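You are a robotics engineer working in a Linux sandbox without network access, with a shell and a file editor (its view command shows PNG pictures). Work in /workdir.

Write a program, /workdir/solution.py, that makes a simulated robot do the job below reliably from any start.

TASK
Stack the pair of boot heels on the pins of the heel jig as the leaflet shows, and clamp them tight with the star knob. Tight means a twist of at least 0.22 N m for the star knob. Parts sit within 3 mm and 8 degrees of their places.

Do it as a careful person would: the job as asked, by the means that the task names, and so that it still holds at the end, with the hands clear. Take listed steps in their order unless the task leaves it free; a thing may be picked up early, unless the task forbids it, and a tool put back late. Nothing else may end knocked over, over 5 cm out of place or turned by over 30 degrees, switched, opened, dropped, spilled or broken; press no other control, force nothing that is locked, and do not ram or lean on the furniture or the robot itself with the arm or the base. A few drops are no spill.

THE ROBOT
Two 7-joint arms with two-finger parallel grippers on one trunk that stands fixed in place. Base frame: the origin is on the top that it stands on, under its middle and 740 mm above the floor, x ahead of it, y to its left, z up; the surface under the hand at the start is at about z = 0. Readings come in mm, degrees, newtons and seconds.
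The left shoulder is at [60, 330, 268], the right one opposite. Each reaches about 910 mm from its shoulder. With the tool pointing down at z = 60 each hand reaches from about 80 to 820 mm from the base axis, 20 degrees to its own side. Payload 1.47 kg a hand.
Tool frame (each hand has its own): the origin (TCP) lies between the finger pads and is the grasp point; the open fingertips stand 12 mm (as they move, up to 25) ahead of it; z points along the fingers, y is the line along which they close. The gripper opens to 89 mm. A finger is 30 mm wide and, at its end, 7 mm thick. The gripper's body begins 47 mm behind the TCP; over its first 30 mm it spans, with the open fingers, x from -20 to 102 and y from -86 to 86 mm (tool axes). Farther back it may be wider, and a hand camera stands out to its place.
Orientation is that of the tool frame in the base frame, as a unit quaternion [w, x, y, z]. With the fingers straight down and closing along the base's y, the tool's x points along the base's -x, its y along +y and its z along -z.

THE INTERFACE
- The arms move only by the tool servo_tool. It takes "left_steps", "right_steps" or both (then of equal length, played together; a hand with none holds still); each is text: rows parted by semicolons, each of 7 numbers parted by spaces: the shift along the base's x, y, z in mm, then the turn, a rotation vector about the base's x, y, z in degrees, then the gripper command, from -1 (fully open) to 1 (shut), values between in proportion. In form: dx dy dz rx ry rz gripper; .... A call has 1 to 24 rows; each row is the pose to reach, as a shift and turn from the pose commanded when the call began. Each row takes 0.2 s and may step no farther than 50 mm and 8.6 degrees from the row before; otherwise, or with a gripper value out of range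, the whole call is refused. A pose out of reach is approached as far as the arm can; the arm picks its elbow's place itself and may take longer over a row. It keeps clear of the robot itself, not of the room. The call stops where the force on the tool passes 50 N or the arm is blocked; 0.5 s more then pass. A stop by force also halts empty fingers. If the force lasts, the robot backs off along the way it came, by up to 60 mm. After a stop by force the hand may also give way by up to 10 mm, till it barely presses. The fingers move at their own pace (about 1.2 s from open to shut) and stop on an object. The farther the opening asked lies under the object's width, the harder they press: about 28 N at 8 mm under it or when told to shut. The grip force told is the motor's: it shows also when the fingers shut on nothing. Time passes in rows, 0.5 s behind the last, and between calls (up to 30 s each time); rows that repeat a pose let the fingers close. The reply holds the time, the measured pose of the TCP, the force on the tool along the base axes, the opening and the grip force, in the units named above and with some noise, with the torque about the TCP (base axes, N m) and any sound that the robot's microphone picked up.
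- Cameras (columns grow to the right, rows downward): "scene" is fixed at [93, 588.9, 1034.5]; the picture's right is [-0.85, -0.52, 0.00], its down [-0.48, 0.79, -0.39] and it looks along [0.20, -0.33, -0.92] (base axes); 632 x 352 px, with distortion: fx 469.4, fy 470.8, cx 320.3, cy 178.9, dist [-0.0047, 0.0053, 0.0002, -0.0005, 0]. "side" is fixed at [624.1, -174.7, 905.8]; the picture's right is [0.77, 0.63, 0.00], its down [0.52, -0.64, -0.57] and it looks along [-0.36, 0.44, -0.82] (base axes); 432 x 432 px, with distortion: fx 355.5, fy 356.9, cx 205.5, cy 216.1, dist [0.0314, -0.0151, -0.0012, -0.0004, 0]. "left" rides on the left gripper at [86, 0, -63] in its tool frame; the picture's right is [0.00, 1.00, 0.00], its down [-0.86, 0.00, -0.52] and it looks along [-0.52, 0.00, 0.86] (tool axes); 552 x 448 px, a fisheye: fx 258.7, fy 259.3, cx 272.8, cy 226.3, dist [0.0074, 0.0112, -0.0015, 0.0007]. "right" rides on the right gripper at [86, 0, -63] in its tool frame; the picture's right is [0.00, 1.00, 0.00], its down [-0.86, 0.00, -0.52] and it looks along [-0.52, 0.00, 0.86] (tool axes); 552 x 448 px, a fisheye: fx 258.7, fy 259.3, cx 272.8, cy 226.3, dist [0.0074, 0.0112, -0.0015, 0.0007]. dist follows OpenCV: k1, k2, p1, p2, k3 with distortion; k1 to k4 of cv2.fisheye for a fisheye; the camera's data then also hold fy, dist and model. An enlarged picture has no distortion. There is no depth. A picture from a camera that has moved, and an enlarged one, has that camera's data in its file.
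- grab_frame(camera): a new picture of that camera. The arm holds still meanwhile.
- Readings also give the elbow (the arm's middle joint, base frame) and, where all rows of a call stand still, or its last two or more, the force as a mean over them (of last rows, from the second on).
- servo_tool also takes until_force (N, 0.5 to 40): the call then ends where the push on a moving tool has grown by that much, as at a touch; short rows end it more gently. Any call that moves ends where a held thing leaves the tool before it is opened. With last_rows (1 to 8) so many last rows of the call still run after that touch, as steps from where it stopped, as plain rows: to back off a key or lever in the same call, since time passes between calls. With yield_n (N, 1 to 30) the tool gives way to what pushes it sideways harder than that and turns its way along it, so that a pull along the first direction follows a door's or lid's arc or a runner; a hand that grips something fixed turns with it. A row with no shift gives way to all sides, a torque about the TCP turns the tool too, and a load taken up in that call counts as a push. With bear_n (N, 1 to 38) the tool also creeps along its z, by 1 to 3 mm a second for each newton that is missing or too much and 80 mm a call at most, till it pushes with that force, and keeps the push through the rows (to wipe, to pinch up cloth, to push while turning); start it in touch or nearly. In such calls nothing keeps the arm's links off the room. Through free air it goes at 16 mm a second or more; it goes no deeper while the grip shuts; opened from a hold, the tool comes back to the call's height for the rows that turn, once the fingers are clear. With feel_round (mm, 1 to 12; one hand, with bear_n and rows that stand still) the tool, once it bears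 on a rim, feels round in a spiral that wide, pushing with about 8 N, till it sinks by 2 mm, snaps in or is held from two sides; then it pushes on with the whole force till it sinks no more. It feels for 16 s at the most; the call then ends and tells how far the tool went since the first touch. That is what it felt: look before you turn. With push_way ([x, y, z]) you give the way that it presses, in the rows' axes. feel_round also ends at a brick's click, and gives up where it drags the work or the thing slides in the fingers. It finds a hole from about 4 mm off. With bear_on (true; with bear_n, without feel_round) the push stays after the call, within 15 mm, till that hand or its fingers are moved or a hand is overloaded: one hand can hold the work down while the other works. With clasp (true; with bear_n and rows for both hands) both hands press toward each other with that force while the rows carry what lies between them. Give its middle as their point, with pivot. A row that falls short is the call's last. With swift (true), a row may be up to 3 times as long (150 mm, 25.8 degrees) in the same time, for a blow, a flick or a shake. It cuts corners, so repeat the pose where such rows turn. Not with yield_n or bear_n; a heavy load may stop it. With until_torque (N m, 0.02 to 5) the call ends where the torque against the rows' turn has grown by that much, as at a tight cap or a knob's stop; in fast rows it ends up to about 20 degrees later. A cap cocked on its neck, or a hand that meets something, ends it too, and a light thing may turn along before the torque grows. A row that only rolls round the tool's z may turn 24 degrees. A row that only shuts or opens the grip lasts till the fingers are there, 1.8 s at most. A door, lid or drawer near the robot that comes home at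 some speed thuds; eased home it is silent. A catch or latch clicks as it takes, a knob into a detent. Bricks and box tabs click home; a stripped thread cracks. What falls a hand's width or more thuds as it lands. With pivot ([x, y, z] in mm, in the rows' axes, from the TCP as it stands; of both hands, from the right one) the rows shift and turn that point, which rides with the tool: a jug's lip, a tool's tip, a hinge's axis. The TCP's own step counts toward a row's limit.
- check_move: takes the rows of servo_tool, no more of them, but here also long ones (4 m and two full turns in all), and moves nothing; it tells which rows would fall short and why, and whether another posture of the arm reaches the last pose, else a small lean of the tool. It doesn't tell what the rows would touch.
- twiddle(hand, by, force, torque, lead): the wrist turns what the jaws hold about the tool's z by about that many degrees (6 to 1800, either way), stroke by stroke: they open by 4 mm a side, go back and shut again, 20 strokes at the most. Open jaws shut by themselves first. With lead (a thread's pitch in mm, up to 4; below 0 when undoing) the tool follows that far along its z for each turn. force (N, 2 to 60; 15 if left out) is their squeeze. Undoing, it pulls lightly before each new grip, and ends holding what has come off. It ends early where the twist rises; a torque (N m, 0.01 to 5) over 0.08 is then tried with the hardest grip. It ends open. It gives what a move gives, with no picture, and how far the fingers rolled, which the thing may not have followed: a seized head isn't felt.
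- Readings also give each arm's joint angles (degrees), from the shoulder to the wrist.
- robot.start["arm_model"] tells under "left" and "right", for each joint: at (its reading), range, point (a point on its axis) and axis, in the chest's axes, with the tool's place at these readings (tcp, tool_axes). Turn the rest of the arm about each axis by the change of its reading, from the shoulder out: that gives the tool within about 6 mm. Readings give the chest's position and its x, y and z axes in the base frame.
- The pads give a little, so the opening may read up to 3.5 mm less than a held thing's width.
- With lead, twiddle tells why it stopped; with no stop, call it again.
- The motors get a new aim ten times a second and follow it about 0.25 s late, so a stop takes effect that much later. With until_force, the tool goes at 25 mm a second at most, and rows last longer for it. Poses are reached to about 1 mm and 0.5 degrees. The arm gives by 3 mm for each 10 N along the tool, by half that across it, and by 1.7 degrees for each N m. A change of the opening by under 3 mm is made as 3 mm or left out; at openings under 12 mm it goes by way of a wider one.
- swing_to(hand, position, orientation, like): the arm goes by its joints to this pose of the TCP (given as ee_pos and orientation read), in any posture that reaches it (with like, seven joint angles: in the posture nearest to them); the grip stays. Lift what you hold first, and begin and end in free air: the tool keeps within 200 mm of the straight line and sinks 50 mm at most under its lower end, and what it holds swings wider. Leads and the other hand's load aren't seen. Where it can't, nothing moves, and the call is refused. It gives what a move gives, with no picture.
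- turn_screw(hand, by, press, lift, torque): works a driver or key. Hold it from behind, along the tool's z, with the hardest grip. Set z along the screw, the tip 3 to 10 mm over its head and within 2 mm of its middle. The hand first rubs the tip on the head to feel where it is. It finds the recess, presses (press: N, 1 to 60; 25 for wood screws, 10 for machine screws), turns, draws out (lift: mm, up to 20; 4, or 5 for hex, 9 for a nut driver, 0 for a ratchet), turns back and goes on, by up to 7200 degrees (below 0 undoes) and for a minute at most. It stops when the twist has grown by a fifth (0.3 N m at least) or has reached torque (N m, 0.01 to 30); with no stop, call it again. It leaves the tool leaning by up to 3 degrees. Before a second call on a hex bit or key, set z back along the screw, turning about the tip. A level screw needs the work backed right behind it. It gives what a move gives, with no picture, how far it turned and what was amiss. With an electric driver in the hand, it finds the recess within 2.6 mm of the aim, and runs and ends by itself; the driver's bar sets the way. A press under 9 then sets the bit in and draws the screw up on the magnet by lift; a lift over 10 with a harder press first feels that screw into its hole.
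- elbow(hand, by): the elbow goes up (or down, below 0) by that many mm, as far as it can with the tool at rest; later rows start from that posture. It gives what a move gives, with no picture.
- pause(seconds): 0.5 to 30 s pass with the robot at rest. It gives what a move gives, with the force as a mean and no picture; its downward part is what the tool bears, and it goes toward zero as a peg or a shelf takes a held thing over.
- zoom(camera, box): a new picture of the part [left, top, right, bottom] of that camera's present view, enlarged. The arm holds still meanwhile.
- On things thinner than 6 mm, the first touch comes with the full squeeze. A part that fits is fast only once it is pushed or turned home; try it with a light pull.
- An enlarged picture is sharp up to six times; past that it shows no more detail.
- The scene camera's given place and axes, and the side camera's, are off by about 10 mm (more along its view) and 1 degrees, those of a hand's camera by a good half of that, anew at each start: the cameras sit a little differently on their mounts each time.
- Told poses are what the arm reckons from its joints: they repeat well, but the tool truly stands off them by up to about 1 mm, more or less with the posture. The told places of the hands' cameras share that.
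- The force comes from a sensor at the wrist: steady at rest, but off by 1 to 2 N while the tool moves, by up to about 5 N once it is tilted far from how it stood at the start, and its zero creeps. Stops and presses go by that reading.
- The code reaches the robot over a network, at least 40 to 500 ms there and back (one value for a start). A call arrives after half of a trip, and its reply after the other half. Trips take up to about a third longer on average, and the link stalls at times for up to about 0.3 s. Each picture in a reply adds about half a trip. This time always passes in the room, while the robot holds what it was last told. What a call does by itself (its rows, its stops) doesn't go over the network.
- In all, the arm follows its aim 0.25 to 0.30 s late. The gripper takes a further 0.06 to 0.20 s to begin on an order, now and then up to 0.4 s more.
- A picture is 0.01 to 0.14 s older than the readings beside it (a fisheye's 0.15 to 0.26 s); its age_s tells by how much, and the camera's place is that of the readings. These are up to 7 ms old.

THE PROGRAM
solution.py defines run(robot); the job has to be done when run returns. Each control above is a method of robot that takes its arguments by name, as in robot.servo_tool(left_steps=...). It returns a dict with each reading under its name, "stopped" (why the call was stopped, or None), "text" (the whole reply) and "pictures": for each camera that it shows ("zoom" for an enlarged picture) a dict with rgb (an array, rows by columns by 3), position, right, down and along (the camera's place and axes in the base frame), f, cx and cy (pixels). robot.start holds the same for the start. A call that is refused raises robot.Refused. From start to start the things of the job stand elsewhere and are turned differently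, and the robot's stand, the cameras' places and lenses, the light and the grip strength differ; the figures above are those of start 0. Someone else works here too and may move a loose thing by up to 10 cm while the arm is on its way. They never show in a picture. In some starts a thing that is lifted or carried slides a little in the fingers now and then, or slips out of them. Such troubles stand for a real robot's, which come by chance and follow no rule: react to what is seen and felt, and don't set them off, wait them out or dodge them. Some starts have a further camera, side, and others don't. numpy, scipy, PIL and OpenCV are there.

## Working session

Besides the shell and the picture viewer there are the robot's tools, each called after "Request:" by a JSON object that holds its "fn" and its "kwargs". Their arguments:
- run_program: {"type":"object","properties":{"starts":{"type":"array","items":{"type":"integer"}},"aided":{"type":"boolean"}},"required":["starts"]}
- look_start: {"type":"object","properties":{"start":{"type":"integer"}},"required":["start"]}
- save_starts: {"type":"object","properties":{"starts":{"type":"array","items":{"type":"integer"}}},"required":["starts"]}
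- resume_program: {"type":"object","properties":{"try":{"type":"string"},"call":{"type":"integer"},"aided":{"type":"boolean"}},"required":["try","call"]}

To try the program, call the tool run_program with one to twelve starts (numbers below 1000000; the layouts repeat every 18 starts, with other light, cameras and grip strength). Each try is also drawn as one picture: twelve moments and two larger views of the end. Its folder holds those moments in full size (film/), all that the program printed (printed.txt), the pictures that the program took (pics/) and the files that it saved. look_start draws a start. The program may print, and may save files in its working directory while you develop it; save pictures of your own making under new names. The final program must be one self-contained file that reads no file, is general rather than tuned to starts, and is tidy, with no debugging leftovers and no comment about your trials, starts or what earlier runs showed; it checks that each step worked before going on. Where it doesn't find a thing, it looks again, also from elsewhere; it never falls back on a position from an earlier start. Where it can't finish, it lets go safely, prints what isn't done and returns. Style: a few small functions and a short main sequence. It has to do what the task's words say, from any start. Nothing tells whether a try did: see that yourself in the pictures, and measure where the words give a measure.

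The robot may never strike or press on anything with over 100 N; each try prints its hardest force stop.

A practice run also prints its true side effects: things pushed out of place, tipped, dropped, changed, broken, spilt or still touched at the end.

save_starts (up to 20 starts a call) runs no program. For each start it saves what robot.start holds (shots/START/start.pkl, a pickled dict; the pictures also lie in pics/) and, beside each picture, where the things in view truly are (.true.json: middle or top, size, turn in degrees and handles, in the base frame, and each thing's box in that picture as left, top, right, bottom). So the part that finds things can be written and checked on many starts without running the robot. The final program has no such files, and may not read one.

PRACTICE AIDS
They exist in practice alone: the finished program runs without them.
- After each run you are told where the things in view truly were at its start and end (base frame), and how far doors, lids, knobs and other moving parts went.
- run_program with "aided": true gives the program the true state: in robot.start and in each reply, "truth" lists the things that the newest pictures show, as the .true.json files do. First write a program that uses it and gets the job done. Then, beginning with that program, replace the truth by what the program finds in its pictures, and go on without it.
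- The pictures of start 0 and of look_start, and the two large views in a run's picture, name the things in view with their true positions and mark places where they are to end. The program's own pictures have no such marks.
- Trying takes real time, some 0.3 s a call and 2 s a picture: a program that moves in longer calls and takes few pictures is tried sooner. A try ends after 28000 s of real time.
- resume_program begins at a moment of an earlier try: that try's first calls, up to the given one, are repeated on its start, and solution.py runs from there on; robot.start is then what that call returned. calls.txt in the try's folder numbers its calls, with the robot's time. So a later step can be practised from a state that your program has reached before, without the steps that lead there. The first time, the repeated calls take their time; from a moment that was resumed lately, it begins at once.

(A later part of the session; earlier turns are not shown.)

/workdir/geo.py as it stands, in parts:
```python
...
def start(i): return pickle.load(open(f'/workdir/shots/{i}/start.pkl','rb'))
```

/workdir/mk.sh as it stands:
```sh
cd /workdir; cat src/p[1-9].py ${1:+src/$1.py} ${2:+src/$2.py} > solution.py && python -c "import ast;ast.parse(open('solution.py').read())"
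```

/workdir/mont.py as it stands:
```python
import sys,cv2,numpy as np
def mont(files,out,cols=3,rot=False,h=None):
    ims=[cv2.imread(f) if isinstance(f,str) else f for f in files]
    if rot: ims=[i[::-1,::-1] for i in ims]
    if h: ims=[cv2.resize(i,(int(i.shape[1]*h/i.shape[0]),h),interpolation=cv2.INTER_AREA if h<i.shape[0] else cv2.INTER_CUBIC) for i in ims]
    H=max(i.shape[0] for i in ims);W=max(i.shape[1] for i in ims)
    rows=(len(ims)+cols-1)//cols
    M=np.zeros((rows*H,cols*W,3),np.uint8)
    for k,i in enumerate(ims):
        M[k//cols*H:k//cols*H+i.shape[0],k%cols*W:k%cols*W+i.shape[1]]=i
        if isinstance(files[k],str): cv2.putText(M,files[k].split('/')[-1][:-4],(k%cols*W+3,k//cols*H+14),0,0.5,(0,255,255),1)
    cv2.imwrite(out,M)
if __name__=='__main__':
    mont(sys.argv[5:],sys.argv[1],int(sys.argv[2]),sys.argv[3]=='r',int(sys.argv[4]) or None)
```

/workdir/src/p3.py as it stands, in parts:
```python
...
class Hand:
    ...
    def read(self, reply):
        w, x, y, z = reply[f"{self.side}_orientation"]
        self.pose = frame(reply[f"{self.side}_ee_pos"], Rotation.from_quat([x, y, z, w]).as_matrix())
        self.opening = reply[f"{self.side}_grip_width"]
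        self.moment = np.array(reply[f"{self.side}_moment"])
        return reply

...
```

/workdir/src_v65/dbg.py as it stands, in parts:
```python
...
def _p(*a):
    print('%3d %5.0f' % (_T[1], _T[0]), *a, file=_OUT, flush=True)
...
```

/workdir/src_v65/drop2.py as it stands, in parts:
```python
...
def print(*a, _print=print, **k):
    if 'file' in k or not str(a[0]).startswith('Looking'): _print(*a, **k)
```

```bash
cd /workdir && P=runs/066_start160/pics; python mont.py m2.png 4 n 380 $P/203_zoom.png $P/209_zoom.png $P/213_zoom.png $P/302_zoom.png $P/310_zoom.png $P/358_zoom.png $P/364_zoom.png $P/368_zoom.png $P/381_zoom.png $P/432_zoom.png $P/454_zoom.png $P/461_zoom.png; ls runs/066_start160 runs/066_start160/film
```

```text
runs/066_start160:
calls.txt
dbg.txt
film
film.png
fit_006.jpg
fit_009.jpg
fit_012.jpg
fit_015.jpg
fit_018.jpg
fit_036.jpg
fit_039.jpg
fit_042.jpg
fit_045.jpg
fit_048.jpg
fit_072.jpg
fit_076.jpg
fit_080.jpg
fit_126.jpg
fit_130.jpg
fit_134.jpg
fit_178.jpg
fit_184.jpg
fit_188.jpg
fit_200.jpg
fit_203.jpg
fit_213.jpg
fit_217.jpg
fit_220.jpg
fit_231.jpg
fit_234.jpg
fit_244.jpg
fit_249.jpg
fit_270.jpg
fit_276.jpg
fit_280.jpg
fit_289.jpg
fit_292.jpg
fit_302.jpg
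fits.pkl
pics
printed.txt
solution.py

runs/066_start160/film:
00_0s.png
01_42s.png
02_64s.png
03_102s.png
04_131s.png
05_185s.png
06_234s.png
07_335s.png
08_422s.png
09_587s.png
10_688s.png
11_771s.png
```

View /workdir/m2.png

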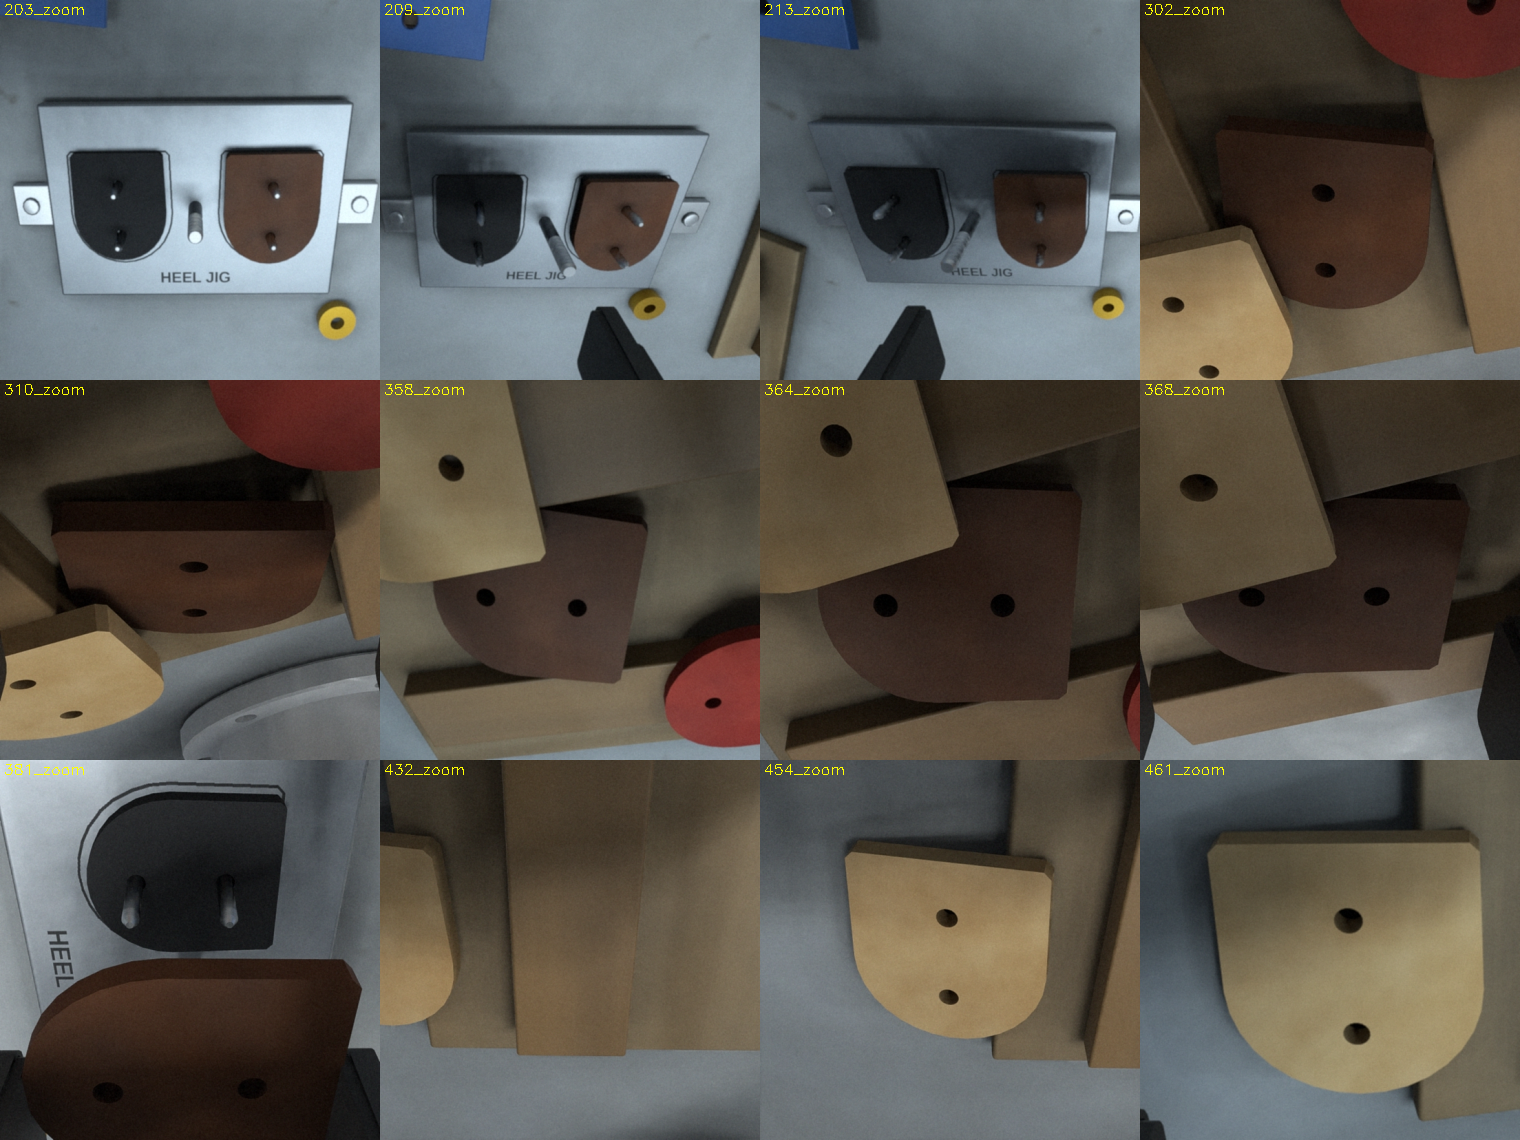

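```bash
cd /workdir && sh mk.sh && awk 'length>120' solution.py | wc -l && grep -n -i -E "dbg|debug|truth|open\(|imwrite|start [0-9]|trial" solution.py; python -m pyflakes solution.py 2>&1 | head; wc -l solution.py; cp solution.py final_v67.py; rm -rf src_v67; cp -r src src_v67
```

```text
0
python3.13: No module named pyflakes
1127 solution.py
```

Request:
{"fn": "run_program", "kwargs": {"starts": [177,178,179,180,181,182,183,184,185,160]}}

```text
start 177: the program ran to its end; ended at 698 s after 386 calls; force stops 0; side effects: none; picture: runs/067_start177/film.png
truly, at the start (base frame, mm): rubber top piece middle [324.0, 294.0, 25.0], turned -104.0 degrees; rubber top piece middle [291.0, -278.0, 25.0], turned -94.0 degrees; dark leather lift middle [216.0, 221.0, 24.0], turned -98.0 degrees; dark leather lift middle [303.0, -187.0, 24.0], turned -97.0 degrees; pale leather lift middle [234.0, 311.0, 24.0], turned -101.0 degrees; pale leather lift middle [382.0, -290.0, 24.0], turned -97.0 degrees; fibre seat lift middle [306.0, 204.0, 24.0], turned -101.0 degrees; fibre seat lift middle [393.0, -199.0, 24.0], turned -100.0 degrees; press plate middle [446.0, -39.0, 18.0], turned -110.0 degrees; brass spacer middle [420.0, 191.0, 5.0], turned 64.0 degrees; star knob middle [209.0, 46.0, 14.0], turned -140.0 degrees; heel leaflet middle [618.0, 14.0, 133.0], turned -87.0 degrees; wooden block middle [446.0, -39.0, 7.0], turned -110.0 degrees; lift board middle [270.0, 258.0, 11.0], turned -101.0 degrees; lift board middle [342.0, -239.0, 11.0], turned -97.0 degrees
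truly, at the end (base frame, mm): rubber top piece middle [319.0, 33.0, 16.0], turned -90.0 degrees; rubber top piece middle [319.0, -53.0, 15.0], turned -90.0 degrees; dark leather lift middle [319.0, 33.0, 22.0], turned -90.0 degrees; dark leather lift middle [319.0, -53.0, 22.0], turned -90.0 degrees; pale leather lift middle [318.0, 33.0, 28.0], turned -89.0 degrees; pale leather lift middle [319.0, -53.0, 28.0], turned -90.0 degrees; fibre seat lift middle [318.0, 33.0, 34.0], turned -89.0 degrees; fibre seat lift middle [318.0, -53.0, 34.0], turned -90.0 degrees; press plate middle [318.0, -9.0, 41.0], turned -90.0 degrees; brass spacer middle [318.0, -11.0, 50.0], turned 76.0 degrees; star knob middle [318.0, -10.0, 68.0], turned 113.0 degrees
Both heels are stacked and clamped tight.

start 178: the program ran to its end; ended at 666 s after 395 calls; force stops 0; side effects: none; picture: runs/067_start178/film.png
truly, at the start (base frame, mm): rubber top piece middle [313.0, 256.0, 25.0], turned -122.0 degrees; rubber top piece middle [249.0, -305.0, 25.0], turned -77.0 degrees; dark leather lift middle [188.0, 220.0, 24.0], turned -116.0 degrees; dark leather lift middle [233.0, -214.0, 24.0], turned -80.0 degrees; pale leather lift middle [232.0, 300.0, 24.0], turned -119.0 degrees; pale leather lift middle [339.0, -289.0, 24.0], turned -80.0 degrees; fibre seat lift middle [269.0, 176.0, 24.0], turned -119.0 degrees; fibre seat lift middle [323.0, -198.0, 24.0], turned -83.0 degrees; press plate middle [442.0, 108.0, 18.0], turned -96.0 degrees; brass spacer middle [242.0, -103.0, 5.0], turned 71.0 degrees; star knob middle [438.0, -132.0, 14.0], turned 14.0 degrees; heel leaflet middle [618.0, -29.0, 133.0], turned -93.0 degrees; wooden block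 middle [442.0, 108.0, 7.0], turned -96.0 degrees; lift board middle [250.0, 238.0, 11.0], turned -119.0 degrees; lift board middle [286.0, -251.0, 11.0], turned -80.0 degrees
truly, at the end (base frame, mm): rubber top piece middle [319.0, 33.0, 16.0], turned -89.0 degrees; rubber top piece middle [319.0, -53.0, 15.0], turned -90.0 degrees; dark leather lift middle [318.0, 33.0, 22.0], turned -90.0 degrees; dark leather lift middle [319.0, -53.0, 22.0], turned -90.0 degrees; pale leather lift middle [318.0, 33.0, 28.0], turned -90.0 degrees; pale leather lift middle [318.0, -53.0, 28.0], turned -90.0 degrees; fibre seat lift middle [318.0, 33.0, 34.0], turned -90.0 degrees; fibre seat lift middle [318.0, -53.0, 34.0], turned -90.0 degrees; press plate middle [319.0, -9.0, 41.0], turned -90.0 degrees; brass spacer middle [318.0, -11.0, 50.0], turned 105.0 degrees; star knob middle [318.0, -10.0, 68.0], turned -126.0 degrees
Both heels are stacked and clamped tight.

start 179: the program ran to its end; ended at 741 s after 388 calls; force stops 0; side effects: none; picture: runs/067_start179/film.png
truly, at the start (base frame, mm): rubber top piece middle [290.0, 264.0, 25.0], turned -82.0 degrees; rubber top piece middle [262.0, -305.0, 25.0], turned -78.0 degrees; dark leather lift middle [217.0, 156.0, 24.0], turned -76.0 degrees; dark leather lift middle [248.0, -214.0, 24.0], turned -81.0 degrees; pale leather lift middle [199.0, 246.0, 24.0], turned -79.0 degrees; pale leather lift middle [353.0, -291.0, 24.0], turned -81.0 degrees; fibre seat lift middle [306.0, 173.0, 24.0], turned -79.0 degrees; fibre seat lift middle [339.0, -200.0, 24.0], turned -84.0 degrees; press plate middle [438.0, 4.0, 18.0], turned -110.0 degrees; brass spacer middle [140.0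, -84.0, 5.0], turned 8.0 degrees; star knob middle [465.0, -134.0, 14.0], turned 45.0 degrees; heel leaflet middle [626.0, -29.0, 133.0], turned -91.0 degrees; wooden block middle [438.0, 4.0, 7.0], turned -110.0 degrees; lift board middle [252.0, 210.0, 11.0], turned -79.0 degrees; lift board middle [300.0, -252.0, 11.0], turned -81.0 degrees
truly, at the end (base frame, mm): rubber top piece middle [319.0, 33.0, 16.0], turned -90.0 degrees; rubber top piece middle [319.0, -53.0, 15.0], turned -90.0 degrees; dark leather lift middle [319.0, 33.0, 22.0], turned -90.0 degrees; dark leather lift middle [319.0, -53.0, 22.0], turned -90.0 degrees; pale leather lift middle [318.0, 33.0, 28.0], turned -91.0 degrees; pale leather lift middle [318.0, -53.0, 28.0], turned -90.0 degrees; fibre seat lift middle [318.0, 33.0, 34.0], turned -91.0 degrees; fibre seat lift middle [318.0, -53.0, 34.0], turned -91.0 degrees; press plate middle [319.0, -10.0, 41.0], turned -90.0 degrees; brass spacer middle [319.0, -10.0, 50.0], turned 16.0 degrees; star knob middle [318.0, -10.0, 68.0], turned -127.0 degrees
Both heels are stacked and clamped tight.

start 180: the program ran to its end; ended at 819 s after 421 calls; force stops 0; side effects: none; picture: runs/067_start180/film.png
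truly, at the start (base frame, mm): rubber top piece middle [264.0, 489.0, 25.0], turned -75.0 degrees; rubber top piece middle [166.0, -65.0, 25.0], turned -96.0 degrees; dark leather lift middle [206.0, 373.0, 24.0], turned -69.0 degrees; dark leather lift middle [181.0, 26.0, 24.0], turned -99.0 degrees; pale leather lift middle [176.0, 460.0, 24.0], turned -72.0 degrees; pale leather lift middle [257.0, -80.0, 24.0], turned -99.0 degrees; fibre seat lift middle [292.0, 402.0, 24.0], turned -72.0 degrees; fibre seat lift middle [271.0, 11.0, 24.0], turned -102.0 degrees; press plate middle [428.0, 125.0, 18.0], turned -120.0 degrees; brass spacer middle [487.0, -87.0, 5.0], turned 70.0 degrees; star knob middle [423.0, 280.0, 14.0], turned -68.0 degrees; wooden block middle [428.0, 125.0, 7.0], turned -120.0 degrees; lift board middle [234.0, 431.0, 11.0], turned -72.0 degrees; lift board middle [218.0, -27.0, 11.0], turned -99.0 degrees; die spring middle [421.0, -202.0, 31.0], turned 90.0 degrees; hook punch middle [315.0, -202.0, 31.0], turned 90.0 degrees
truly, at the end (base frame, mm): rubber top piece middle [319.0, 233.0, 16.0], turned -90.0 degrees; rubber top piece middle [319.0, 147.0, 15.0], turned -90.0 degrees; dark leather lift middle [319.0, 233.0, 22.0], turned -90.0 degrees; dark leather lift middle [318.0, 147.0, 22.0], turned -90.0 degrees; pale leather lift middle [318.0, 233.0, 28.0], turned -90.0 degrees; pale leather lift middle [318.0, 147.0, 28.0], turned -90.0 degrees; fibre seat lift middle [318.0, 233.0, 34.0], turned -90.0 degrees; fibre seat lift middle [318.0, 147.0, 34.0], turned -90.0 degrees; press plate middle [318.0, 190.0, 41.0], turned -90.0 degrees; brass spacer middle [319.0, 190.0, 50.0], turned -61.0 degrees; star knob middle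 [318.0, 190.0, 68.0], turned 165.0 degrees
Both heels are stacked and clamped tight.

start 181: the program ran to its end; ended at 729 s after 414 calls; force stops 0; side effects: none; picture: runs/067_start181/film.png
truly, at the start (base frame, mm): rubber top piece middle [271.0, 580.0, 25.0], turned -105.0 degrees; rubber top piece middle [251.0, 19.0, 25.0], turned -79.0 degrees; dark leather lift middle [162.0, 509.0, 24.0], turned -99.0 degrees; dark leather lift middle [238.0, 110.0, 24.0], turned -82.0 degrees; pale leather lift middle [181.0, 599.0, 24.0], turned -102.0 degrees; pale leather lift middle [342.0, 32.0, 24.0], turned -82.0 degrees; fibre seat lift middle [252.0, 490.0, 24.0], turned -102.0 degrees; fibre seat lift middle [328.0, 123.0, 24.0], turned -85.0 degrees; press plate middle [393.0, 430.0, 18.0], turned -69.0 degrees; brass spacer middle [224.0, 395.0, 5.0], turned 86.0 degrees; star knob middle [547.0, 52.0, 14.0], turned 177.0 degrees; hook punch middle [315.0, -102.0, 31.0], turned 90.0 degrees; lift board middle [216.0, 545.0, 11.0], turned -102.0 degrees; lift board middle [289.0, 71.0, 11.0], turned -82.0 degrees; eyelet punch middle [315.0, -146.0, 31.0], turned 90.0 degrees; eyelet die middle [261.0, -102.0, 22.0], turned 90.0 degrees
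truly, at the end (base frame, mm): rubber top piece middle [318.0, 333.0, 16.0], turned -90.0 degrees; rubber top piece middle [319.0, 247.0, 15.0], turned -90.0 degrees; dark leather lift middle [318.0, 333.0, 22.0], turned -90.0 degrees; dark leather lift middle [318.0, 247.0, 22.0], turned -90.0 degrees; pale leather lift middle [318.0, 333.0, 28.0], turned -90.0 degrees; pale leather lift middle [318.0, 247.0, 28.0], turned -90.0 degrees; fibre seat lift middle [318.0, 333.0, 34.0], turned -89.0 degrees; fibre seat lift middle [318.0, 247.0, 34.0], turned -90.0 degrees; press plate middle [317.0, 290.0, 41.0], turned -89.0 degrees; brass spacer middle [318.0, 289.0, 50.0], turned 54.0 degrees; star knob middle [318.0, 290.0, 68.0], turned -6.0 degrees
Both heels are stacked and clamped tight.

start 182: the program ran to its end; ended at 711 s after 388 calls; force stops 1, the hardest at 50 N; side effects: none; picture: runs/067_start182/film.png
truly, at the start (base frame, mm): rubber top piece middle [263.0, 203.0, 25.0], turned -102.0 degrees; rubber top piece middle [260.0, -331.0, 25.0], turned -82.0 degrees; dark leather lift middle [157.0, 127.0, 24.0], turned -96.0 degrees; dark leather lift middle [252.0, -239.0, 24.0], turned -85.0 degrees; pale leather lift middle [171.0, 218.0, 24.0], turned -99.0 degrees; pale leather lift middle [351.0, -322.0, 24.0], turned -85.0 degrees; fibre seat lift middle [248.0, 113.0, 24.0], turned -99.0 degrees; fibre seat lift middle [343.0, -231.0, 24.0], turned -88.0 degrees; press plate middle [381.0, 13.0, 18.0], turned -68.0 degrees; brass spacer middle [116.0, -107.0, 5.0], turned -159.0 degrees; star knob middle [136.0, -26.0, 14.0], turned -125.0 degrees; heel leaflet middle [574.0, -60.0, 133.0], turned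 -88.0 degrees; lift board middle [209.0, 165.0, 11.0], turned -99.0 degrees; wooden block middle [381.0, 13.0, 7.0], turned -68.0 degrees
truly, at the end (base frame, mm): rubber top piece middle [268.0, -17.0, 16.0], turned -90.0 degrees; rubber top piece middle [269.0, -103.0, 15.0], turned -90.0 degrees; dark leather lift middle [269.0, -17.0, 22.0], turned -90.0 degrees; dark leather lift middle [269.0, -103.0, 22.0], turned -90.0 degrees; pale leather lift middle [268.0, -17.0, 28.0], turned -90.0 degrees; pale leather lift middle [269.0, -103.0, 28.0], turned -90.0 degrees; fibre seat lift middle [268.0, -17.0, 34.0], turned -90.0 degrees; fibre seat lift middle [268.0, -103.0, 34.0], turned -90.0 degrees; press plate middle [268.0, -59.0, 41.0], turned -90.0 degrees; brass spacer middle [269.0, -60.0, 50.0], turned 165.0 degrees; star knob middle [268.0, -60.0, 68.0], turned -127.0 degrees
Both heels are stacked and clamped tight.

start 183: the program ran to its end; ended at 740 s after 401 calls; force stops 0; side effects: none; picture: runs/067_start183/film.png
truly, at the start (base frame, mm): rubber top piece middle [340.0, 322.0, 25.0], turned -71.0 degrees; rubber top piece middle [196.0, -300.0, 25.0], turned -89.0 degrees; dark leather lift middle [289.0, 203.0, 24.0], turned -65.0 degrees; dark leather lift middle [200.0, -208.0, 24.0], turned -92.0 degrees; pale leather lift middle [254.0, 288.0, 24.0], turned -68.0 degrees; pale leather lift middle [288.0, -304.0, 24.0], turned -92.0 degrees; fibre seat lift middle [374.0, 237.0, 24.0], turned -68.0 degrees; fibre seat lift middle [291.0, -212.0, 24.0], turned -95.0 degrees; press plate middle [421.0, 41.0, 18.0], turned -86.0 degrees; brass spacer middle [434.0, -108.0, 5.0], turned 105.0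 degrees; star knob middle [386.0, -171.0, 14.0], turned 179.0 degrees; heel leaflet middle [581.0, 39.0, 133.0], turned -88.0 degrees; lift board middle [314.0, 262.0, 11.0], turned -68.0 degrees; lift board middle [243.0, -256.0, 11.0], turned -92.0 degrees
truly, at the end (base frame, mm): rubber top piece middle [319.0, 33.0, 16.0], turned -90.0 degrees; rubber top piece middle [319.0, -53.0, 15.0], turned -90.0 degrees; dark leather lift middle [319.0, 33.0, 22.0], turned -90.0 degrees; dark leather lift middle [319.0, -53.0, 22.0], turned -90.0 degrees; pale leather lift middle [318.0, 33.0, 28.0], turned -90.0 degrees; pale leather lift middle [319.0, -53.0, 28.0], turned -90.0 degrees; fibre seat lift middle [318.0, 33.0, 34.0], turned -90.0 degrees; fibre seat lift middle [318.0, -53.0, 34.0], turned -89.0 degrees; press plate middle [318.0, -11.0, 41.0], turned -89.0 degrees; brass spacer middle [319.0, -10.0, 50.0], turned 15.0 degrees; star knob middle [318.0, -10.0, 68.0], turned 81.0 degrees
Both heels are stacked and clamped tight.

start 184: the program ran to its end; ended at 695 s after 394 calls; force stops 0; side effects: none; picture: runs/067_start184/film.png
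truly, at the start (base frame, mm): rubber top piece middle [326.0, 260.0, 25.0], turned -101.0 degrees; rubber top piece middle [256.0, -321.0, 25.0], turned -96.0 degrees; dark leather lift middle [221.0, 182.0, 24.0], turned -95.0 degrees; dark leather lift middle [269.0, -230.0, 24.0], turned -99.0 degrees; pale leather lift middle [234.0, 273.0, 24.0], turned -98.0 degrees; pale leather lift middle [346.0, -335.0, 24.0], turned -99.0 degrees; fibre seat lift middle [312.0, 169.0, 24.0], turned -98.0 degrees; fibre seat lift middle [360.0, -244.0, 24.0], turned -102.0 degrees; press plate middle [387.0, -35.0, 18.0], turned -88.0 degrees; brass spacer middle [164.0, -178.0, 5.0], turned -57.0 degrees; star knob middle [117.0, 58.0, 14.0], turned 27.0 degrees; heel leaflet middle [549.0, -103.0, 133.0], turned -90.0 degrees; wooden block middle [387.0, -35.0, 7.0], turned -88.0 degrees; lift board middle [273.0, 221.0, 11.0], turned -98.0 degrees
truly, at the end (base frame, mm): rubber top piece middle [269.0, -17.0, 16.0], turned -90.0 degrees; rubber top piece middle [269.0, -103.0, 15.0], turned -89.0 degrees; dark leather lift middle [269.0, -17.0, 22.0], turned -90.0 degrees; dark leather lift middle [269.0, -103.0, 22.0], turned -89.0 degrees; pale leather lift middle [268.0, -17.0, 28.0], turned -89.0 degrees; pale leather lift middle [269.0, -103.0, 28.0], turned -89.0 degrees; fibre seat lift middle [268.0, -17.0, 34.0], turned -90.0 degrees; fibre seat lift middle [268.0, -103.0, 34.0], turned -89.0 degrees; press plate middle [268.0, -60.0, 41.0], turned -89.0 degrees; brass spacer middle [268.0, -61.0, 50.0], turned -45.0 degrees; star knob middle [268.0, -60.0, 68.0], turned -22.0 degrees
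Both heels are stacked and clamped tight.

start 185: the program ran to its end; ended at 665 s after 395 calls; force stops 0; side effects: none; picture: runs/067_start185/film.png
truly, at the start (base frame, mm): rubber top piece middle [303.0, 350.0, 25.0], turned -90.0 degrees; rubber top piece middle [173.0, -207.0, 25.0], turned -82.0 degrees; dark leather lift middle [217.0, 252.0, 24.0], turned -84.0 degrees; dark leather lift middle [164.0, -116.0, 24.0], turned -85.0 degrees; pale leather lift middle [211.0, 344.0, 24.0], turned -87.0 degrees; pale leather lift middle [264.0, -200.0, 24.0], turned -85.0 degrees; fibre seat lift middle [308.0, 258.0, 24.0], turned -87.0 degrees; fibre seat lift middle [256.0, -108.0, 24.0], turned -88.0 degrees; press plate middle [427.0, 119.0, 18.0], turned -112.0 degrees; brass spacer middle [507.0, -156.0, 5.0], turned -145.0 degrees; star knob middle [357.0, -55.0, 14.0], turned 123.0 degrees; wooden block middle [427.0, 119.0, 7.0], turned -112.0 degrees; heel leaflet middle [619.0, 105.0, 133.0], turned -91.0 degrees; lift board middle [214.0, -158.0, 11.0], turned -85.0 degrees; lift board middle [259.0, 301.0, 11.0], turned -87.0 degrees; die spring middle [421.0, -302.0, 31.0], turned 90.0 degrees
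truly, at the end (base frame, mm): rubber top piece middle [319.0, 133.0, 16.0], turned -90.0 degrees; rubber top piece middle [319.0, 47.0, 15.0], turned -90.0 degrees; dark leather lift middle [319.0, 133.0, 22.0], turned -90.0 degrees; dark leather lift middle [318.0, 47.0, 22.0], turned -90.0 degrees; pale leather lift middle [319.0, 133.0, 28.0], turned -90.0 degrees; pale leather lift middle [318.0, 47.0, 28.0], turned -90.0 degrees; fibre seat lift middle [318.0, 133.0, 34.0], turned -90.0 degrees; fibre seat lift middle [318.0, 47.0, 34.0], turned -90.0 degrees; press plate middle [318.0, 90.0, 41.0], turned -90.0 degrees; brass spacer middle [319.0, 90.0, 50.0], turned 90.0 degrees; star knob middle [318.0, 90.0, 68.0], turned 110.0 degrees
Both heels are stacked and clamped tight.

start 160: the program ran to its end; ended at 750 s after 393 calls; force stops 0; side effects: none; picture: runs/067_start160/film.png
truly, at the start (base frame, mm): rubber top piece middle [313.0, 256.0, 25.0], turned -122.0 degrees; rubber top piece middle [249.0, -304.0, 25.0], turned -77.0 degrees; dark leather lift middle [188.0, 220.0, 24.0], turned -116.0 degrees; dark leather lift middle [233.0, -214.0, 24.0], turned -80.0 degrees; pale leather lift middle [232.0, 301.0, 24.0], turned -119.0 degrees; pale leather lift middle [339.0, -289.0, 24.0], turned -80.0 degrees; fibre seat lift middle [268.0, 176.0, 24.0], turned -119.0 degrees; fibre seat lift middle [323.0, -198.0, 24.0], turned -83.0 degrees; press plate middle [442.0, 108.0, 18.0], turned -96.0 degrees; brass spacer middle [242.0, -103.0, 5.0], turned 71.0 degrees; star knob middle [438.0, -132.0, 14.0], turned 14.0 degrees; heel leaflet middle [618.0, -29.0, 133.0], turned -93.0 degrees; lift board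 middle [250.0, 238.0, 11.0], turned -119.0 degrees
truly, at the end (base frame, mm): rubber top piece middle [318.0, 33.0, 16.0], turned -90.0 degrees; rubber top piece middle [319.0, -53.0, 15.0], turned -90.0 degrees; dark leather lift middle [319.0, 33.0, 22.0], turned -89.0 degrees; dark leather lift middle [319.0, -53.0, 22.0], turned -90.0 degrees; pale leather lift middle [318.0, 33.0, 28.0], turned -89.0 degrees; pale leather lift middle [318.0, -53.0, 28.0], turned -89.0 degrees; fibre seat lift middle [318.0, 33.0, 34.0], turned -90.0 degrees; fibre seat lift middle [318.0, -53.0, 34.0], turned -89.0 degrees; press plate middle [318.0, -10.0, 41.0], turned -90.0 degrees; brass spacer middle [318.0, -10.0, 50.0], turned 110.0 degrees; star knob middle [318.0, -10.0, 68.0], turned -139.0 degrees
Both heels are stacked and clamped tight.
```

```bash
cd /workdir && head -5 runs/067_start182/calls.txt; grep -n -i -E "stop|force" runs/067_start182/calls.txt | cut -c1-260 | head -40; tail -45 runs/067_start182/calls.txt | cut -c1-200; cat runs/067_start182/printed.txt
```

```text
1 3.8 s swing_to
2 10.1 s swing_to
3 10.2 s grab_frame
4 12.3 s swing_to
5 12.4 s grab_frame
344 488.3 s servo_tool
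345 489.5 s servo_tool
346 490.6 s servo_tool
347 493.2 s servo_tool
348 494.3 s servo_tool
349 496.1 s servo_tool
350 497.7 s servo_tool
351 500.4 s servo_tool
352 501.6 s pause
353 501.8 s zoom
354 503.1 s servo_tool
355 504.4 s pause
356 504.6 s zoom
357 506.0 s servo_tool
358 507.1 s servo_tool
359 508.3 s servo_tool
360 509.4 s servo_tool
361 510.8 s servo_tool
362 512.5 s servo_tool
363 513.7 s servo_tool
364 514.9 s servo_tool
365 516.1 s pause
366 516.3 s zoom
367 517.6 s pause
368 517.8 s zoom
369 519.6 s servo_tool
370 520.7 s servo_tool
371 522.9 s servo_tool
372 589.9 s twiddle
373 654.0 s twiddle
374 689.5 s twiddle
375 691.8 s servo_tool
376 693.1 s servo_tool
377 694.5 s servo_tool
378 695.8 s servo_tool
379 697.2 s servo_tool
380 699.0 s servo_tool
381 701.0 s servo_tool
382 702.2 s servo_tool
383 703.3 s servo_tool
384 704.5 s servo_tool
385 705.7 s pause
386 705.9 s zoom
387 708.2 s pause
388 710.7 s swing_to
Both heels are stacked and clamped tight.
```

View /workdir/runs/067_start182/film.png

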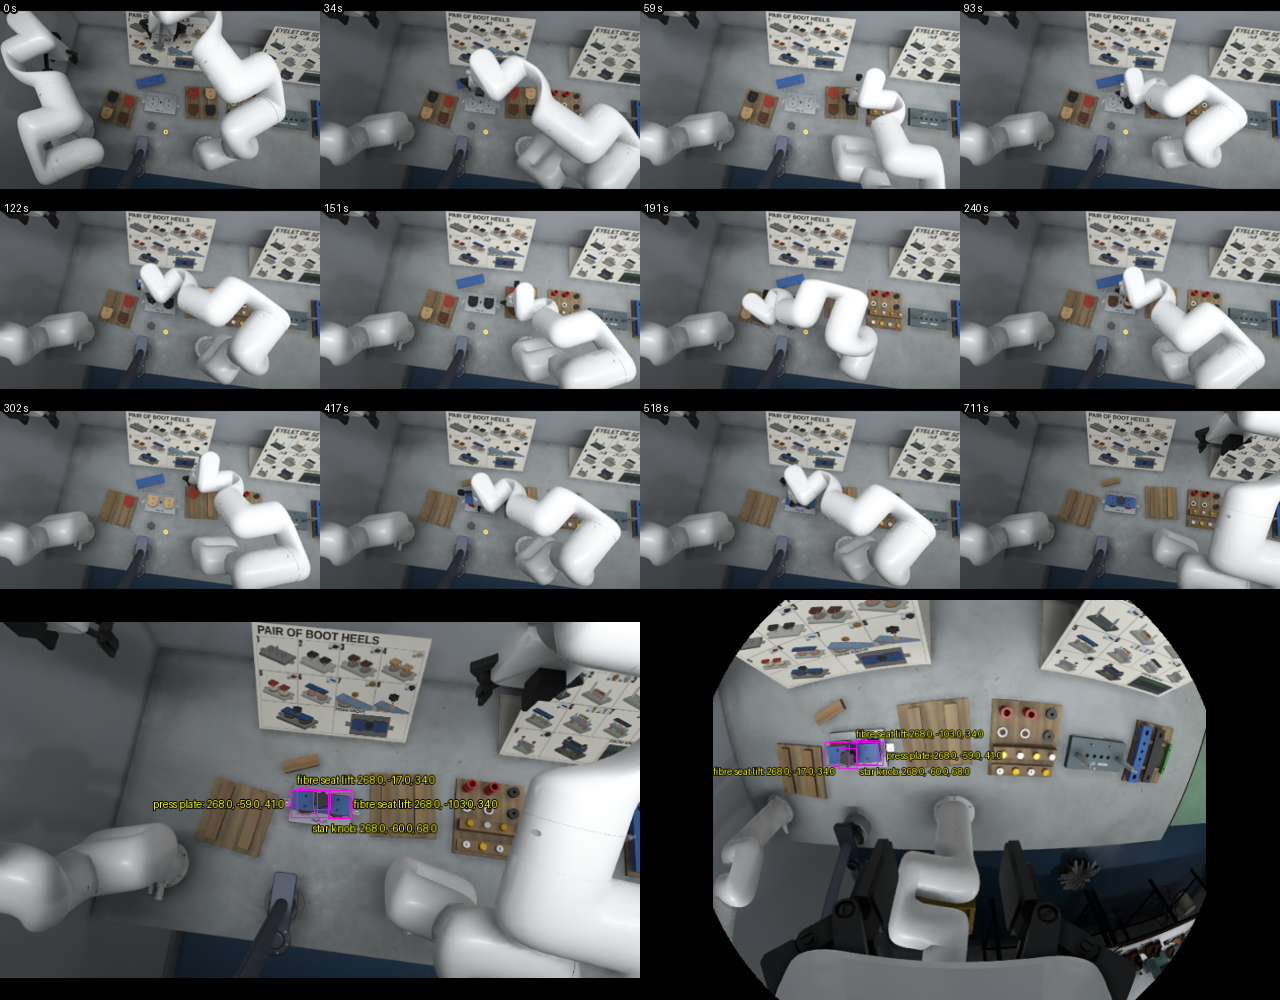

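```bash
cd /workdir && ls src; cat src/dbg.py; cat src/probe.py; awk '{t=$2; if (NR>1) printf "%s %s %.1f\n",$1,$4,t-p; p=t}' runs/067_start182/calls.txt | awk '$2=="servo_tool" && $3>3.0' | tr '\n' ';'
```

```text
collect.py
dbg.py
drop.py
drop2.py
exp.py
fall.py
falldata.py
griptest.py
knobx.py
lean.py
p1.py
p2.py
p3.py
p4.py
p5.py
probe.py
probe2.py
reach.py
reach2.py
resume.py
resume2.py
resume3.py


# ---- debugging hooks
import pickle, traceback, io
np.set_printoptions(precision=2, suppress=True, linewidth=220)
_LOG, _OUT, _T = [], open('dbg.txt', 'w'), [0.0, 0]
_E, _M = [0], []
def _p(*a):
    print('%3d %5.0f' % (_T[1], _T[0]), *a, file=_OUT, flush=True)
def _d(a, b):
    d = np.linalg.inv(a) @ b
    return np.r_[d[:3, 3], Rotation.from_matrix(d[:3, :3]).as_rotvec(degrees=True)]
def _wrap(name, after):
    f = globals()[name]
    def g(*a, **k):
        try:
            r = f(*a, **k)
        except Trouble as t:
            _p('  !!', name, t); raise
        after(r, *a, **k); return r
    globals()[name] = g
def _fit(r, view, pieces, pose, doubt, **k):
    im = np.ascontiguousarray(view.lens['rgb'][:, :, ::-1]); pts = visible_edges(view, pieces, r.pose)[0]
    for q in view.pixels(carry(r.pose, pts)): cv2.circle(im, (int(q[0] * 4), int(q[1] * 4)), 3, (0, 255, 0), -1, cv2.LINE_AA, 2)
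    cv2.putText(im, '%d %s %.2f' % (_T[1], pieces[0][0].name[:6], r.score), (4, 30), 0, 1, (0, 255, 255), 2)
    if _LOG and _LOG[-1][0] == _T[1] and _LOG[-1][8] > r.score: return
    if _LOG and _LOG[-1][0] == _T[1]: _LOG.pop()
    cv2.imwrite('fit_%03d.jpg' % _T[1], im)
    _LOG.append((_T[1], pieces[0][0].name, dict(view.lens, rgb=cv2.imencode('.png', view.lens['rgb'])[1]), view.mount.copy(), view.tool, view.opening, pose, r.pose, r.score))
    _T.append(r.score)
_wrap('fit', _fit)
_wrap('calibrate', lambda r, h, *a: _p('cal', h.side, h.mount, h.jig[:2, 3], round(yaw_of(h.jig), 2)))
_wrap('survey', lambda r, b: _p('survey', list(b.views)))
_wrap('find', lambda r, b, part, *a: _p('FIND', part.name, '%.2f' % r.score, r.pose[:3, 3], round(yaw_of(r.pose))))
_wrap('choose', lambda r, b, part, pose, *a: _p('  plan', r.hand.side, 'cost %.0f' % r.cost, 'w', r.width, 'head', round(yaw_of(pose @ r.hold)), 'tilt', round(lean_of(r.hold)), 'seat', round(yaw_of(r.seat @ r.hold))))
_wrap('examine', lambda r, h, part, pose, reach: _p('  exam %.2f' % _T[-1], r[:3, 3], _d(pose, r), 'lean %.0f' % lean_of(r)))
_wrap('sight_jig', lambda r, b, h: _p('  jig %.2f' % _T[-1], _d(h.jig, r)))
_wrap('is_seated', lambda r, part, plan: _p('  seated', r, '%.2f' % _T[-1], _d(plan.hand.jig @ plan.seat, _LOG[-1][7])))
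_wrap('tighten', lambda r, h: _p('  TWIST', r, np.array(_M[-30:])[::-1][:next(k for k, m in enumerate(_M[::-1]) if m > 50)][::-1]))
_wrap('fetch', lambda *a: 0)
_wrap('turn_up', lambda r, b, *a: _p('  TURNED'))
_wrap('fallen_poses', lambda r, b, part, place: _p('  FALLEN?', place[:3, 3], [('%.2f L%.0f w%.0f' % (s.score, np.degrees(np.arccos(s.pose[2, 2])), np.degrees(np.arctan2(s.pose[1, 2], s.pose[0, 2])))) for s in r[:4]]))
_wrap('thread_on', lambda *a: 0)
_wrap('clamp', lambda *a: _p('DONE'))
_wrap('grasp', lambda r, part, pose, plan: _p('  grasp w', plan.hand.opening))
_wrap('look_in_hand', lambda r, h, part, held: _p('  inhand %.2f' % _T[-1], _d(held, r), 'w', h.opening))
_feel, _read = Hand.feel, Hand.read
def _rd(self, reply):
    self.last = reply; _T[0] = reply['time_s']
    if 'strokes' in reply: _M.append(99)
    _M.append(reply[self.side + '_moment'][2])
    if 'strokes' in reply: _p('    twiddle', reply['fingers rolled'], reply[self.side + '_ee_pos'])
    _E[0] = max(_E[0], reply['left_elbow'][1])
    if reply['stopped']: _p('    stopped:', reply['stopped'][:150])
    for k in reply:
        if 'sound' in k or 'heard' in k: _p('    ', k, reply[k])
    return _read(self, reply)
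def _fl(self, goal, *a, **k):
    r = _feel(self, goal, *a, **k); _p('  feel left', self.pose[:3, 3] - goal[:3, 3], 'F', np.array(self.last[self.side + '_ft_force'])); return r
Hand.read, Hand.feel = _rd, _fl
_run = run
class _Count:
    def __init__(s, r): s._r = r
    def __getattr__(s, n):
        f = getattr(s._r, n)
        if n in ('start', 'Refused'): return f
        def g(**k):
            _T[1] += 1
            try: return f(**k)
            except s._r.Refused as e:
                _p('    refused', n, str(e)[:200]); raise
        return g
def run(robot):
    try:
        _run(_Count(robot))
    except Exception:
        _p(traceback.format_exc()); print(traceback.format_exc()[-300:])
    _p('END max left elbow', _E[0])
    pickle.dump(_LOG, open('fits.pkl', 'wb'))


def run(robot):
    np.set_printoptions(precision=0, suppress=True, linewidth=200)
    read = Hand.read
    def logged(self, reply):
        read(self, reply)
        if self.side == 'left': print(self.pose[:3, 3], 'phi', round(yaw_of(self.pose)), 'az', round(self.bearing(self.pose)), 'q', np.array(reply[self.side + '_joint angles']), 'el', np.array(reply[self.side + '_elbow']), reply['stopped'] or '')
        return reply
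    Hand.read = logged
    R, L = Hand(robot, 'right'), Hand(robot, 'left')
    R.park(); L.park()
    h = L
    def slow(*p):
        r = h.route(h.pose, pointing_down(*p), 32)
        for k in range(0, len(r), 5): h.play(r[k:k + 5])
        print()
    h.get_ready()
    for p in ((318,-10,280,0),(318,-40,150,80),(318,45,125,0),(318,-65,125,0),(318,20,150,-60),(330,330,290,90),(340,35,118,0),(430,314,118,0),(340,35,118,0),(330,330,118,20),(340,35,118,20), (360,330,520,46)):
        slow(*p)
31 servo_tool 4.2;37 servo_tool 3.7;63 servo_tool 3.5;68 servo_tool 4.8;91 servo_tool 3.8;96 servo_tool 4.0;118 servo_tool 3.8;123 servo_tool 4.0;145 servo_tool 4.0;151 servo_tool 4.0;178 servo_tool 3.9;184 servo_tool 4.1;206 servo_tool 3.1;212 servo_tool 4.0;238 servo_tool 3.6;244 servo_tool 4.6;267 servo_tool 4.6;274 servo_tool 4.2;302 servo_tool 4.6;308 servo_tool 4.6;334 servo_tool 3.3;340 servo_tool 3.8;
```

```bash
cd /workdir && cat > solution.py <<'EOF'
def run(robot):
    print(robot.start["stopped"])
    print(robot.start["text"][:1200])
EOF
```

```text
(no output)
```

Request:
{"fn": "resume_program", "kwargs": {"try": "067_start182", "call": 380}}

```text
start 182: the program ran to its end; ended at 699 s after 0 calls; force stops 1, the hardest at 50 N; side effects: heel knob is still touched; picture: runs/068_start182/film.png
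truly, at the start (base frame, mm): rubber top piece middle [263.0, 203.0, 25.0], turned -102.0 degrees; rubber top piece middle [260.0, -331.0, 25.0], turned -82.0 degrees; dark leather lift middle [157.0, 127.0, 24.0], turned -96.0 degrees; dark leather lift middle [252.0, -239.0, 24.0], turned -85.0 degrees; pale leather lift middle [171.0, 218.0, 24.0], turned -99.0 degrees; pale leather lift middle [351.0, -322.0, 24.0], turned -85.0 degrees; fibre seat lift middle [248.0, 113.0, 24.0], turned -99.0 degrees; fibre seat lift middle [343.0, -231.0, 24.0], turned -88.0 degrees; press plate middle [381.0, 13.0, 18.0], turned -68.0 degrees; brass spacer middle [116.0, -107.0, 5.0], turned -159.0 degrees; star knob middle [136.0, -26.0, 14.0], turned -125.0 degrees; heel leaflet middle [574.0, -60.0, 133.0], turned -88.0 degrees; lift board middle [209.0, 165.0, 11.0], turned -99.0 degrees; wooden block middle [381.0, 13.0, 7.0], turned -68.0 degrees
truly, at the end (base frame, mm): rubber top piece middle [268.0, -17.0, 16.0], turned -90.0 degrees; rubber top piece middle [269.0, -103.0, 15.0], turned -90.0 degrees; dark leather lift middle [269.0, -17.0, 22.0], turned -90.0 degrees; dark leather lift middle [269.0, -103.0, 22.0], turned -90.0 degrees; pale leather lift middle [268.0, -17.0, 28.0], turned -90.0 degrees; pale leather lift middle [269.0, -103.0, 28.0], turned -90.0 degrees; fibre seat lift middle [268.0, -17.0, 34.0], turned -90.0 degrees; fibre seat lift middle [268.0, -103.0, 34.0], turned -90.0 degrees; press plate middle [268.0, -59.0, 41.0], turned -90.0 degrees; brass spacer middle [269.0, -60.0, 50.0], turned 165.0 degrees; star knob middle [268.0, -60.0, 68.0], turned -127.0 degrees; wooden block middle [381.0, 13.0, 7.0], turned -68.0 degrees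; lift board middle [301.0, -281.0, 11.0], turned -85.0 degrees; lift board middle [209.0, 165.0, 11.0], turned -99.0 degrees; heel leaflet middle [574.0, -60.0, 133.0], turned -88.0 degrees; hook punch middle [265.0, -452.0, 31.0], turned 90.0 degrees
None
time_s: 699.0
left_ee_pos: [360.1, 329.7, 519.8]
left_orientation: [0.001, 1.0, 0.001, 0.001]
left_ft_force: [0.4, -0.2, -0.1]
left_mean force: [0.22, -0.11, -0.08]
left_moment: [0.05, 0.04, 0.01]
left_grip_width: 88.8
left_grasp_force: 0.0
left_joint angles: [-15.6, -22.3, 9.7, 88.4, 4.1, 113.5, -4.9]
left_elbow: [2.1, 304.9, 559.1]
right_ee_pos: [267.6, -60.0, 86.6]
right_orientation: [-0.005, 0.998, -0.067, -0.004]
right_ft_force: [3.3, 2.6, 0.0]
right_mean force: [1.16, -0.19, 1.75]
right_moment: [0.09, 0.24, 0.3]
right_grip_width: 40.5
right_grasp_force: 27.4
right_joint angles: [12.4, -13.0, 41.5, 153.8, 15.6, 36.9, 48.3]
right_elbow: [26.0, -302.0, 562.1]
right joints allow a turn about the tool's z of: [160.0, -230.0]
chest position: [0.1, -0.2, 267.9]
chest axes: [[1.0, 0.0, 0.0], [0.0, 1.0, 0.0], [0.0, 0.0, 1.0]]
stops so far: 1, the hardest at 50 N
```

```bash
cd /workdir && cp final_v67.py solution.py
```

```text
(no output)
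```

```bash
cd /workdir && cat > solution.py <<'EOF'
def run(robot):
    print(robot.start["stopped"])
    print(robot.start["text"][:2200])
EOF
```

```text
(no output)
```

Request:
{"fn": "resume_program", "kwargs": {"try": "067_start182", "call": 374}}

```text
start 182: the program ran to its end; ended at 690 s after 0 calls; force stops 1, the hardest at 50 N; side effects: none; picture: runs/069_start182/film.png
truly, at the start (base frame, mm): rubber top piece middle [263.0, 203.0, 25.0], turned -102.0 degrees; rubber top piece middle [260.0, -331.0, 25.0], turned -82.0 degrees; dark leather lift middle [157.0, 127.0, 24.0], turned -96.0 degrees; dark leather lift middle [252.0, -239.0, 24.0], turned -85.0 degrees; pale leather lift middle [171.0, 218.0, 24.0], turned -99.0 degrees; pale leather lift middle [351.0, -322.0, 24.0], turned -85.0 degrees; fibre seat lift middle [248.0, 113.0, 24.0], turned -99.0 degrees; fibre seat lift middle [343.0, -231.0, 24.0], turned -88.0 degrees; press plate middle [381.0, 13.0, 18.0], turned -68.0 degrees; brass spacer middle [116.0, -107.0, 5.0], turned -159.0 degrees; star knob middle [136.0, -26.0, 14.0], turned -125.0 degrees; heel leaflet middle [574.0, -60.0, 133.0], turned -88.0 degrees; lift board middle [209.0, 165.0, 11.0], turned -99.0 degrees; wooden block middle [381.0, 13.0, 7.0], turned -68.0 degrees
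truly, at the end (base frame, mm): rubber top piece middle [268.0, -17.0, 16.0], turned -90.0 degrees; rubber top piece middle [269.0, -103.0, 15.0], turned -90.0 degrees; dark leather lift middle [269.0, -17.0, 22.0], turned -90.0 degrees; dark leather lift middle [269.0, -103.0, 22.0], turned -90.0 degrees; pale leather lift middle [268.0, -17.0, 28.0], turned -90.0 degrees; pale leather lift middle [269.0, -103.0, 28.0], turned -90.0 degrees; fibre seat lift middle [268.0, -17.0, 34.0], turned -90.0 degrees; fibre seat lift middle [268.0, -103.0, 34.0], turned -90.0 degrees; press plate middle [268.0, -59.0, 41.0], turned -90.0 degrees; brass spacer middle [269.0, -60.0, 50.0], turned 165.0 degrees; star knob middle [268.0, -60.0, 68.0], turned -122.0 degrees; wooden block middle [381.0, 13.0, 7.0], turned -68.0 degrees; lift board middle [301.0, -281.0, 11.0], turned -85.0 degrees; lift board middle [209.0, 165.0, 11.0], turned -99.0 degrees; heel leaflet middle [574.0, -60.0, 133.0], turned -88.0 degrees; hook punch middle [265.0, -452.0, 31.0], turned 90.0 degrees
the twist at the wrist rose to the torque asked for
time_s: 689.5
left_ee_pos: [360.1, 329.7, 519.8]
left_orientation: [0.001, 1.0, 0.001, 0.001]
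left_ft_force: [0.1, -0.1, -0.3]
left_mean force: [0.2, -0.16, -0.14]
left_moment: [0.03, 0.01, 0.01]
left_grip_width: 88.8
left_grasp_force: 0.0
left_joint angles: [-15.6, -22.3, 9.7, 88.4, 4.1, 113.5, -4.9]
left_elbow: [2.1, 304.9, 559.1]
right_ee_pos: [267.6, -60.1, 86.6]
right_orientation: [-0.005, 1.0, -0.009, -0.004]
right_ft_force: [0.9, -0.1, 0.0]
right_mean force: [0.9, 0.07, -0.1]
right_moment: [0.03, 0.12, 0.0]
right_grip_width: 60.0
right_grasp_force: 0.0
right_joint angles: [13.3, -12.9, 40.5, 153.9, 15.2, 36.8, 41.8]
right_elbow: [26.0, -303.0, 563.1]
chest position: [0.1, -0.2, 267.9]
chest axes: [[1.0, 0.0, 0.0], [0.0, 1.0, 0.0], [0.0, 0.0, 1.0]]
stops so far: 1, the hardest at 50 N
fingers rolled: 205.0
strokes: 4
stopped: the twist at the wrist rose to the torque asked for
```

```bash
cd /workdir && cp final_v67.py solution.py
```

```text
(no output)
```

```bash
cd /workdir && python - <<'EOF'
s=open('src/dbg.py').read()
s=s.replace("    for k in reply:\n        if 'sound'","    if reply.get('stops so far') != _S[0]:\n        _S[0] = reply.get('stops so far'); _p('    STOPS', _S[0], reply['text'])\n    for k in reply:\n        if 'sound'")
s=s.replace("_E, _M = [0], []","_E, _M, _S = [0], [], [None]")
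open('src/dbg.py','w').write(s)
EOF
sh mk.sh dbg; grep -n "STOPS" solution.py
```

```text
1183:        _S[0] = reply.get('stops so far'); _p('    STOPS', _S[0], reply['text'])
```

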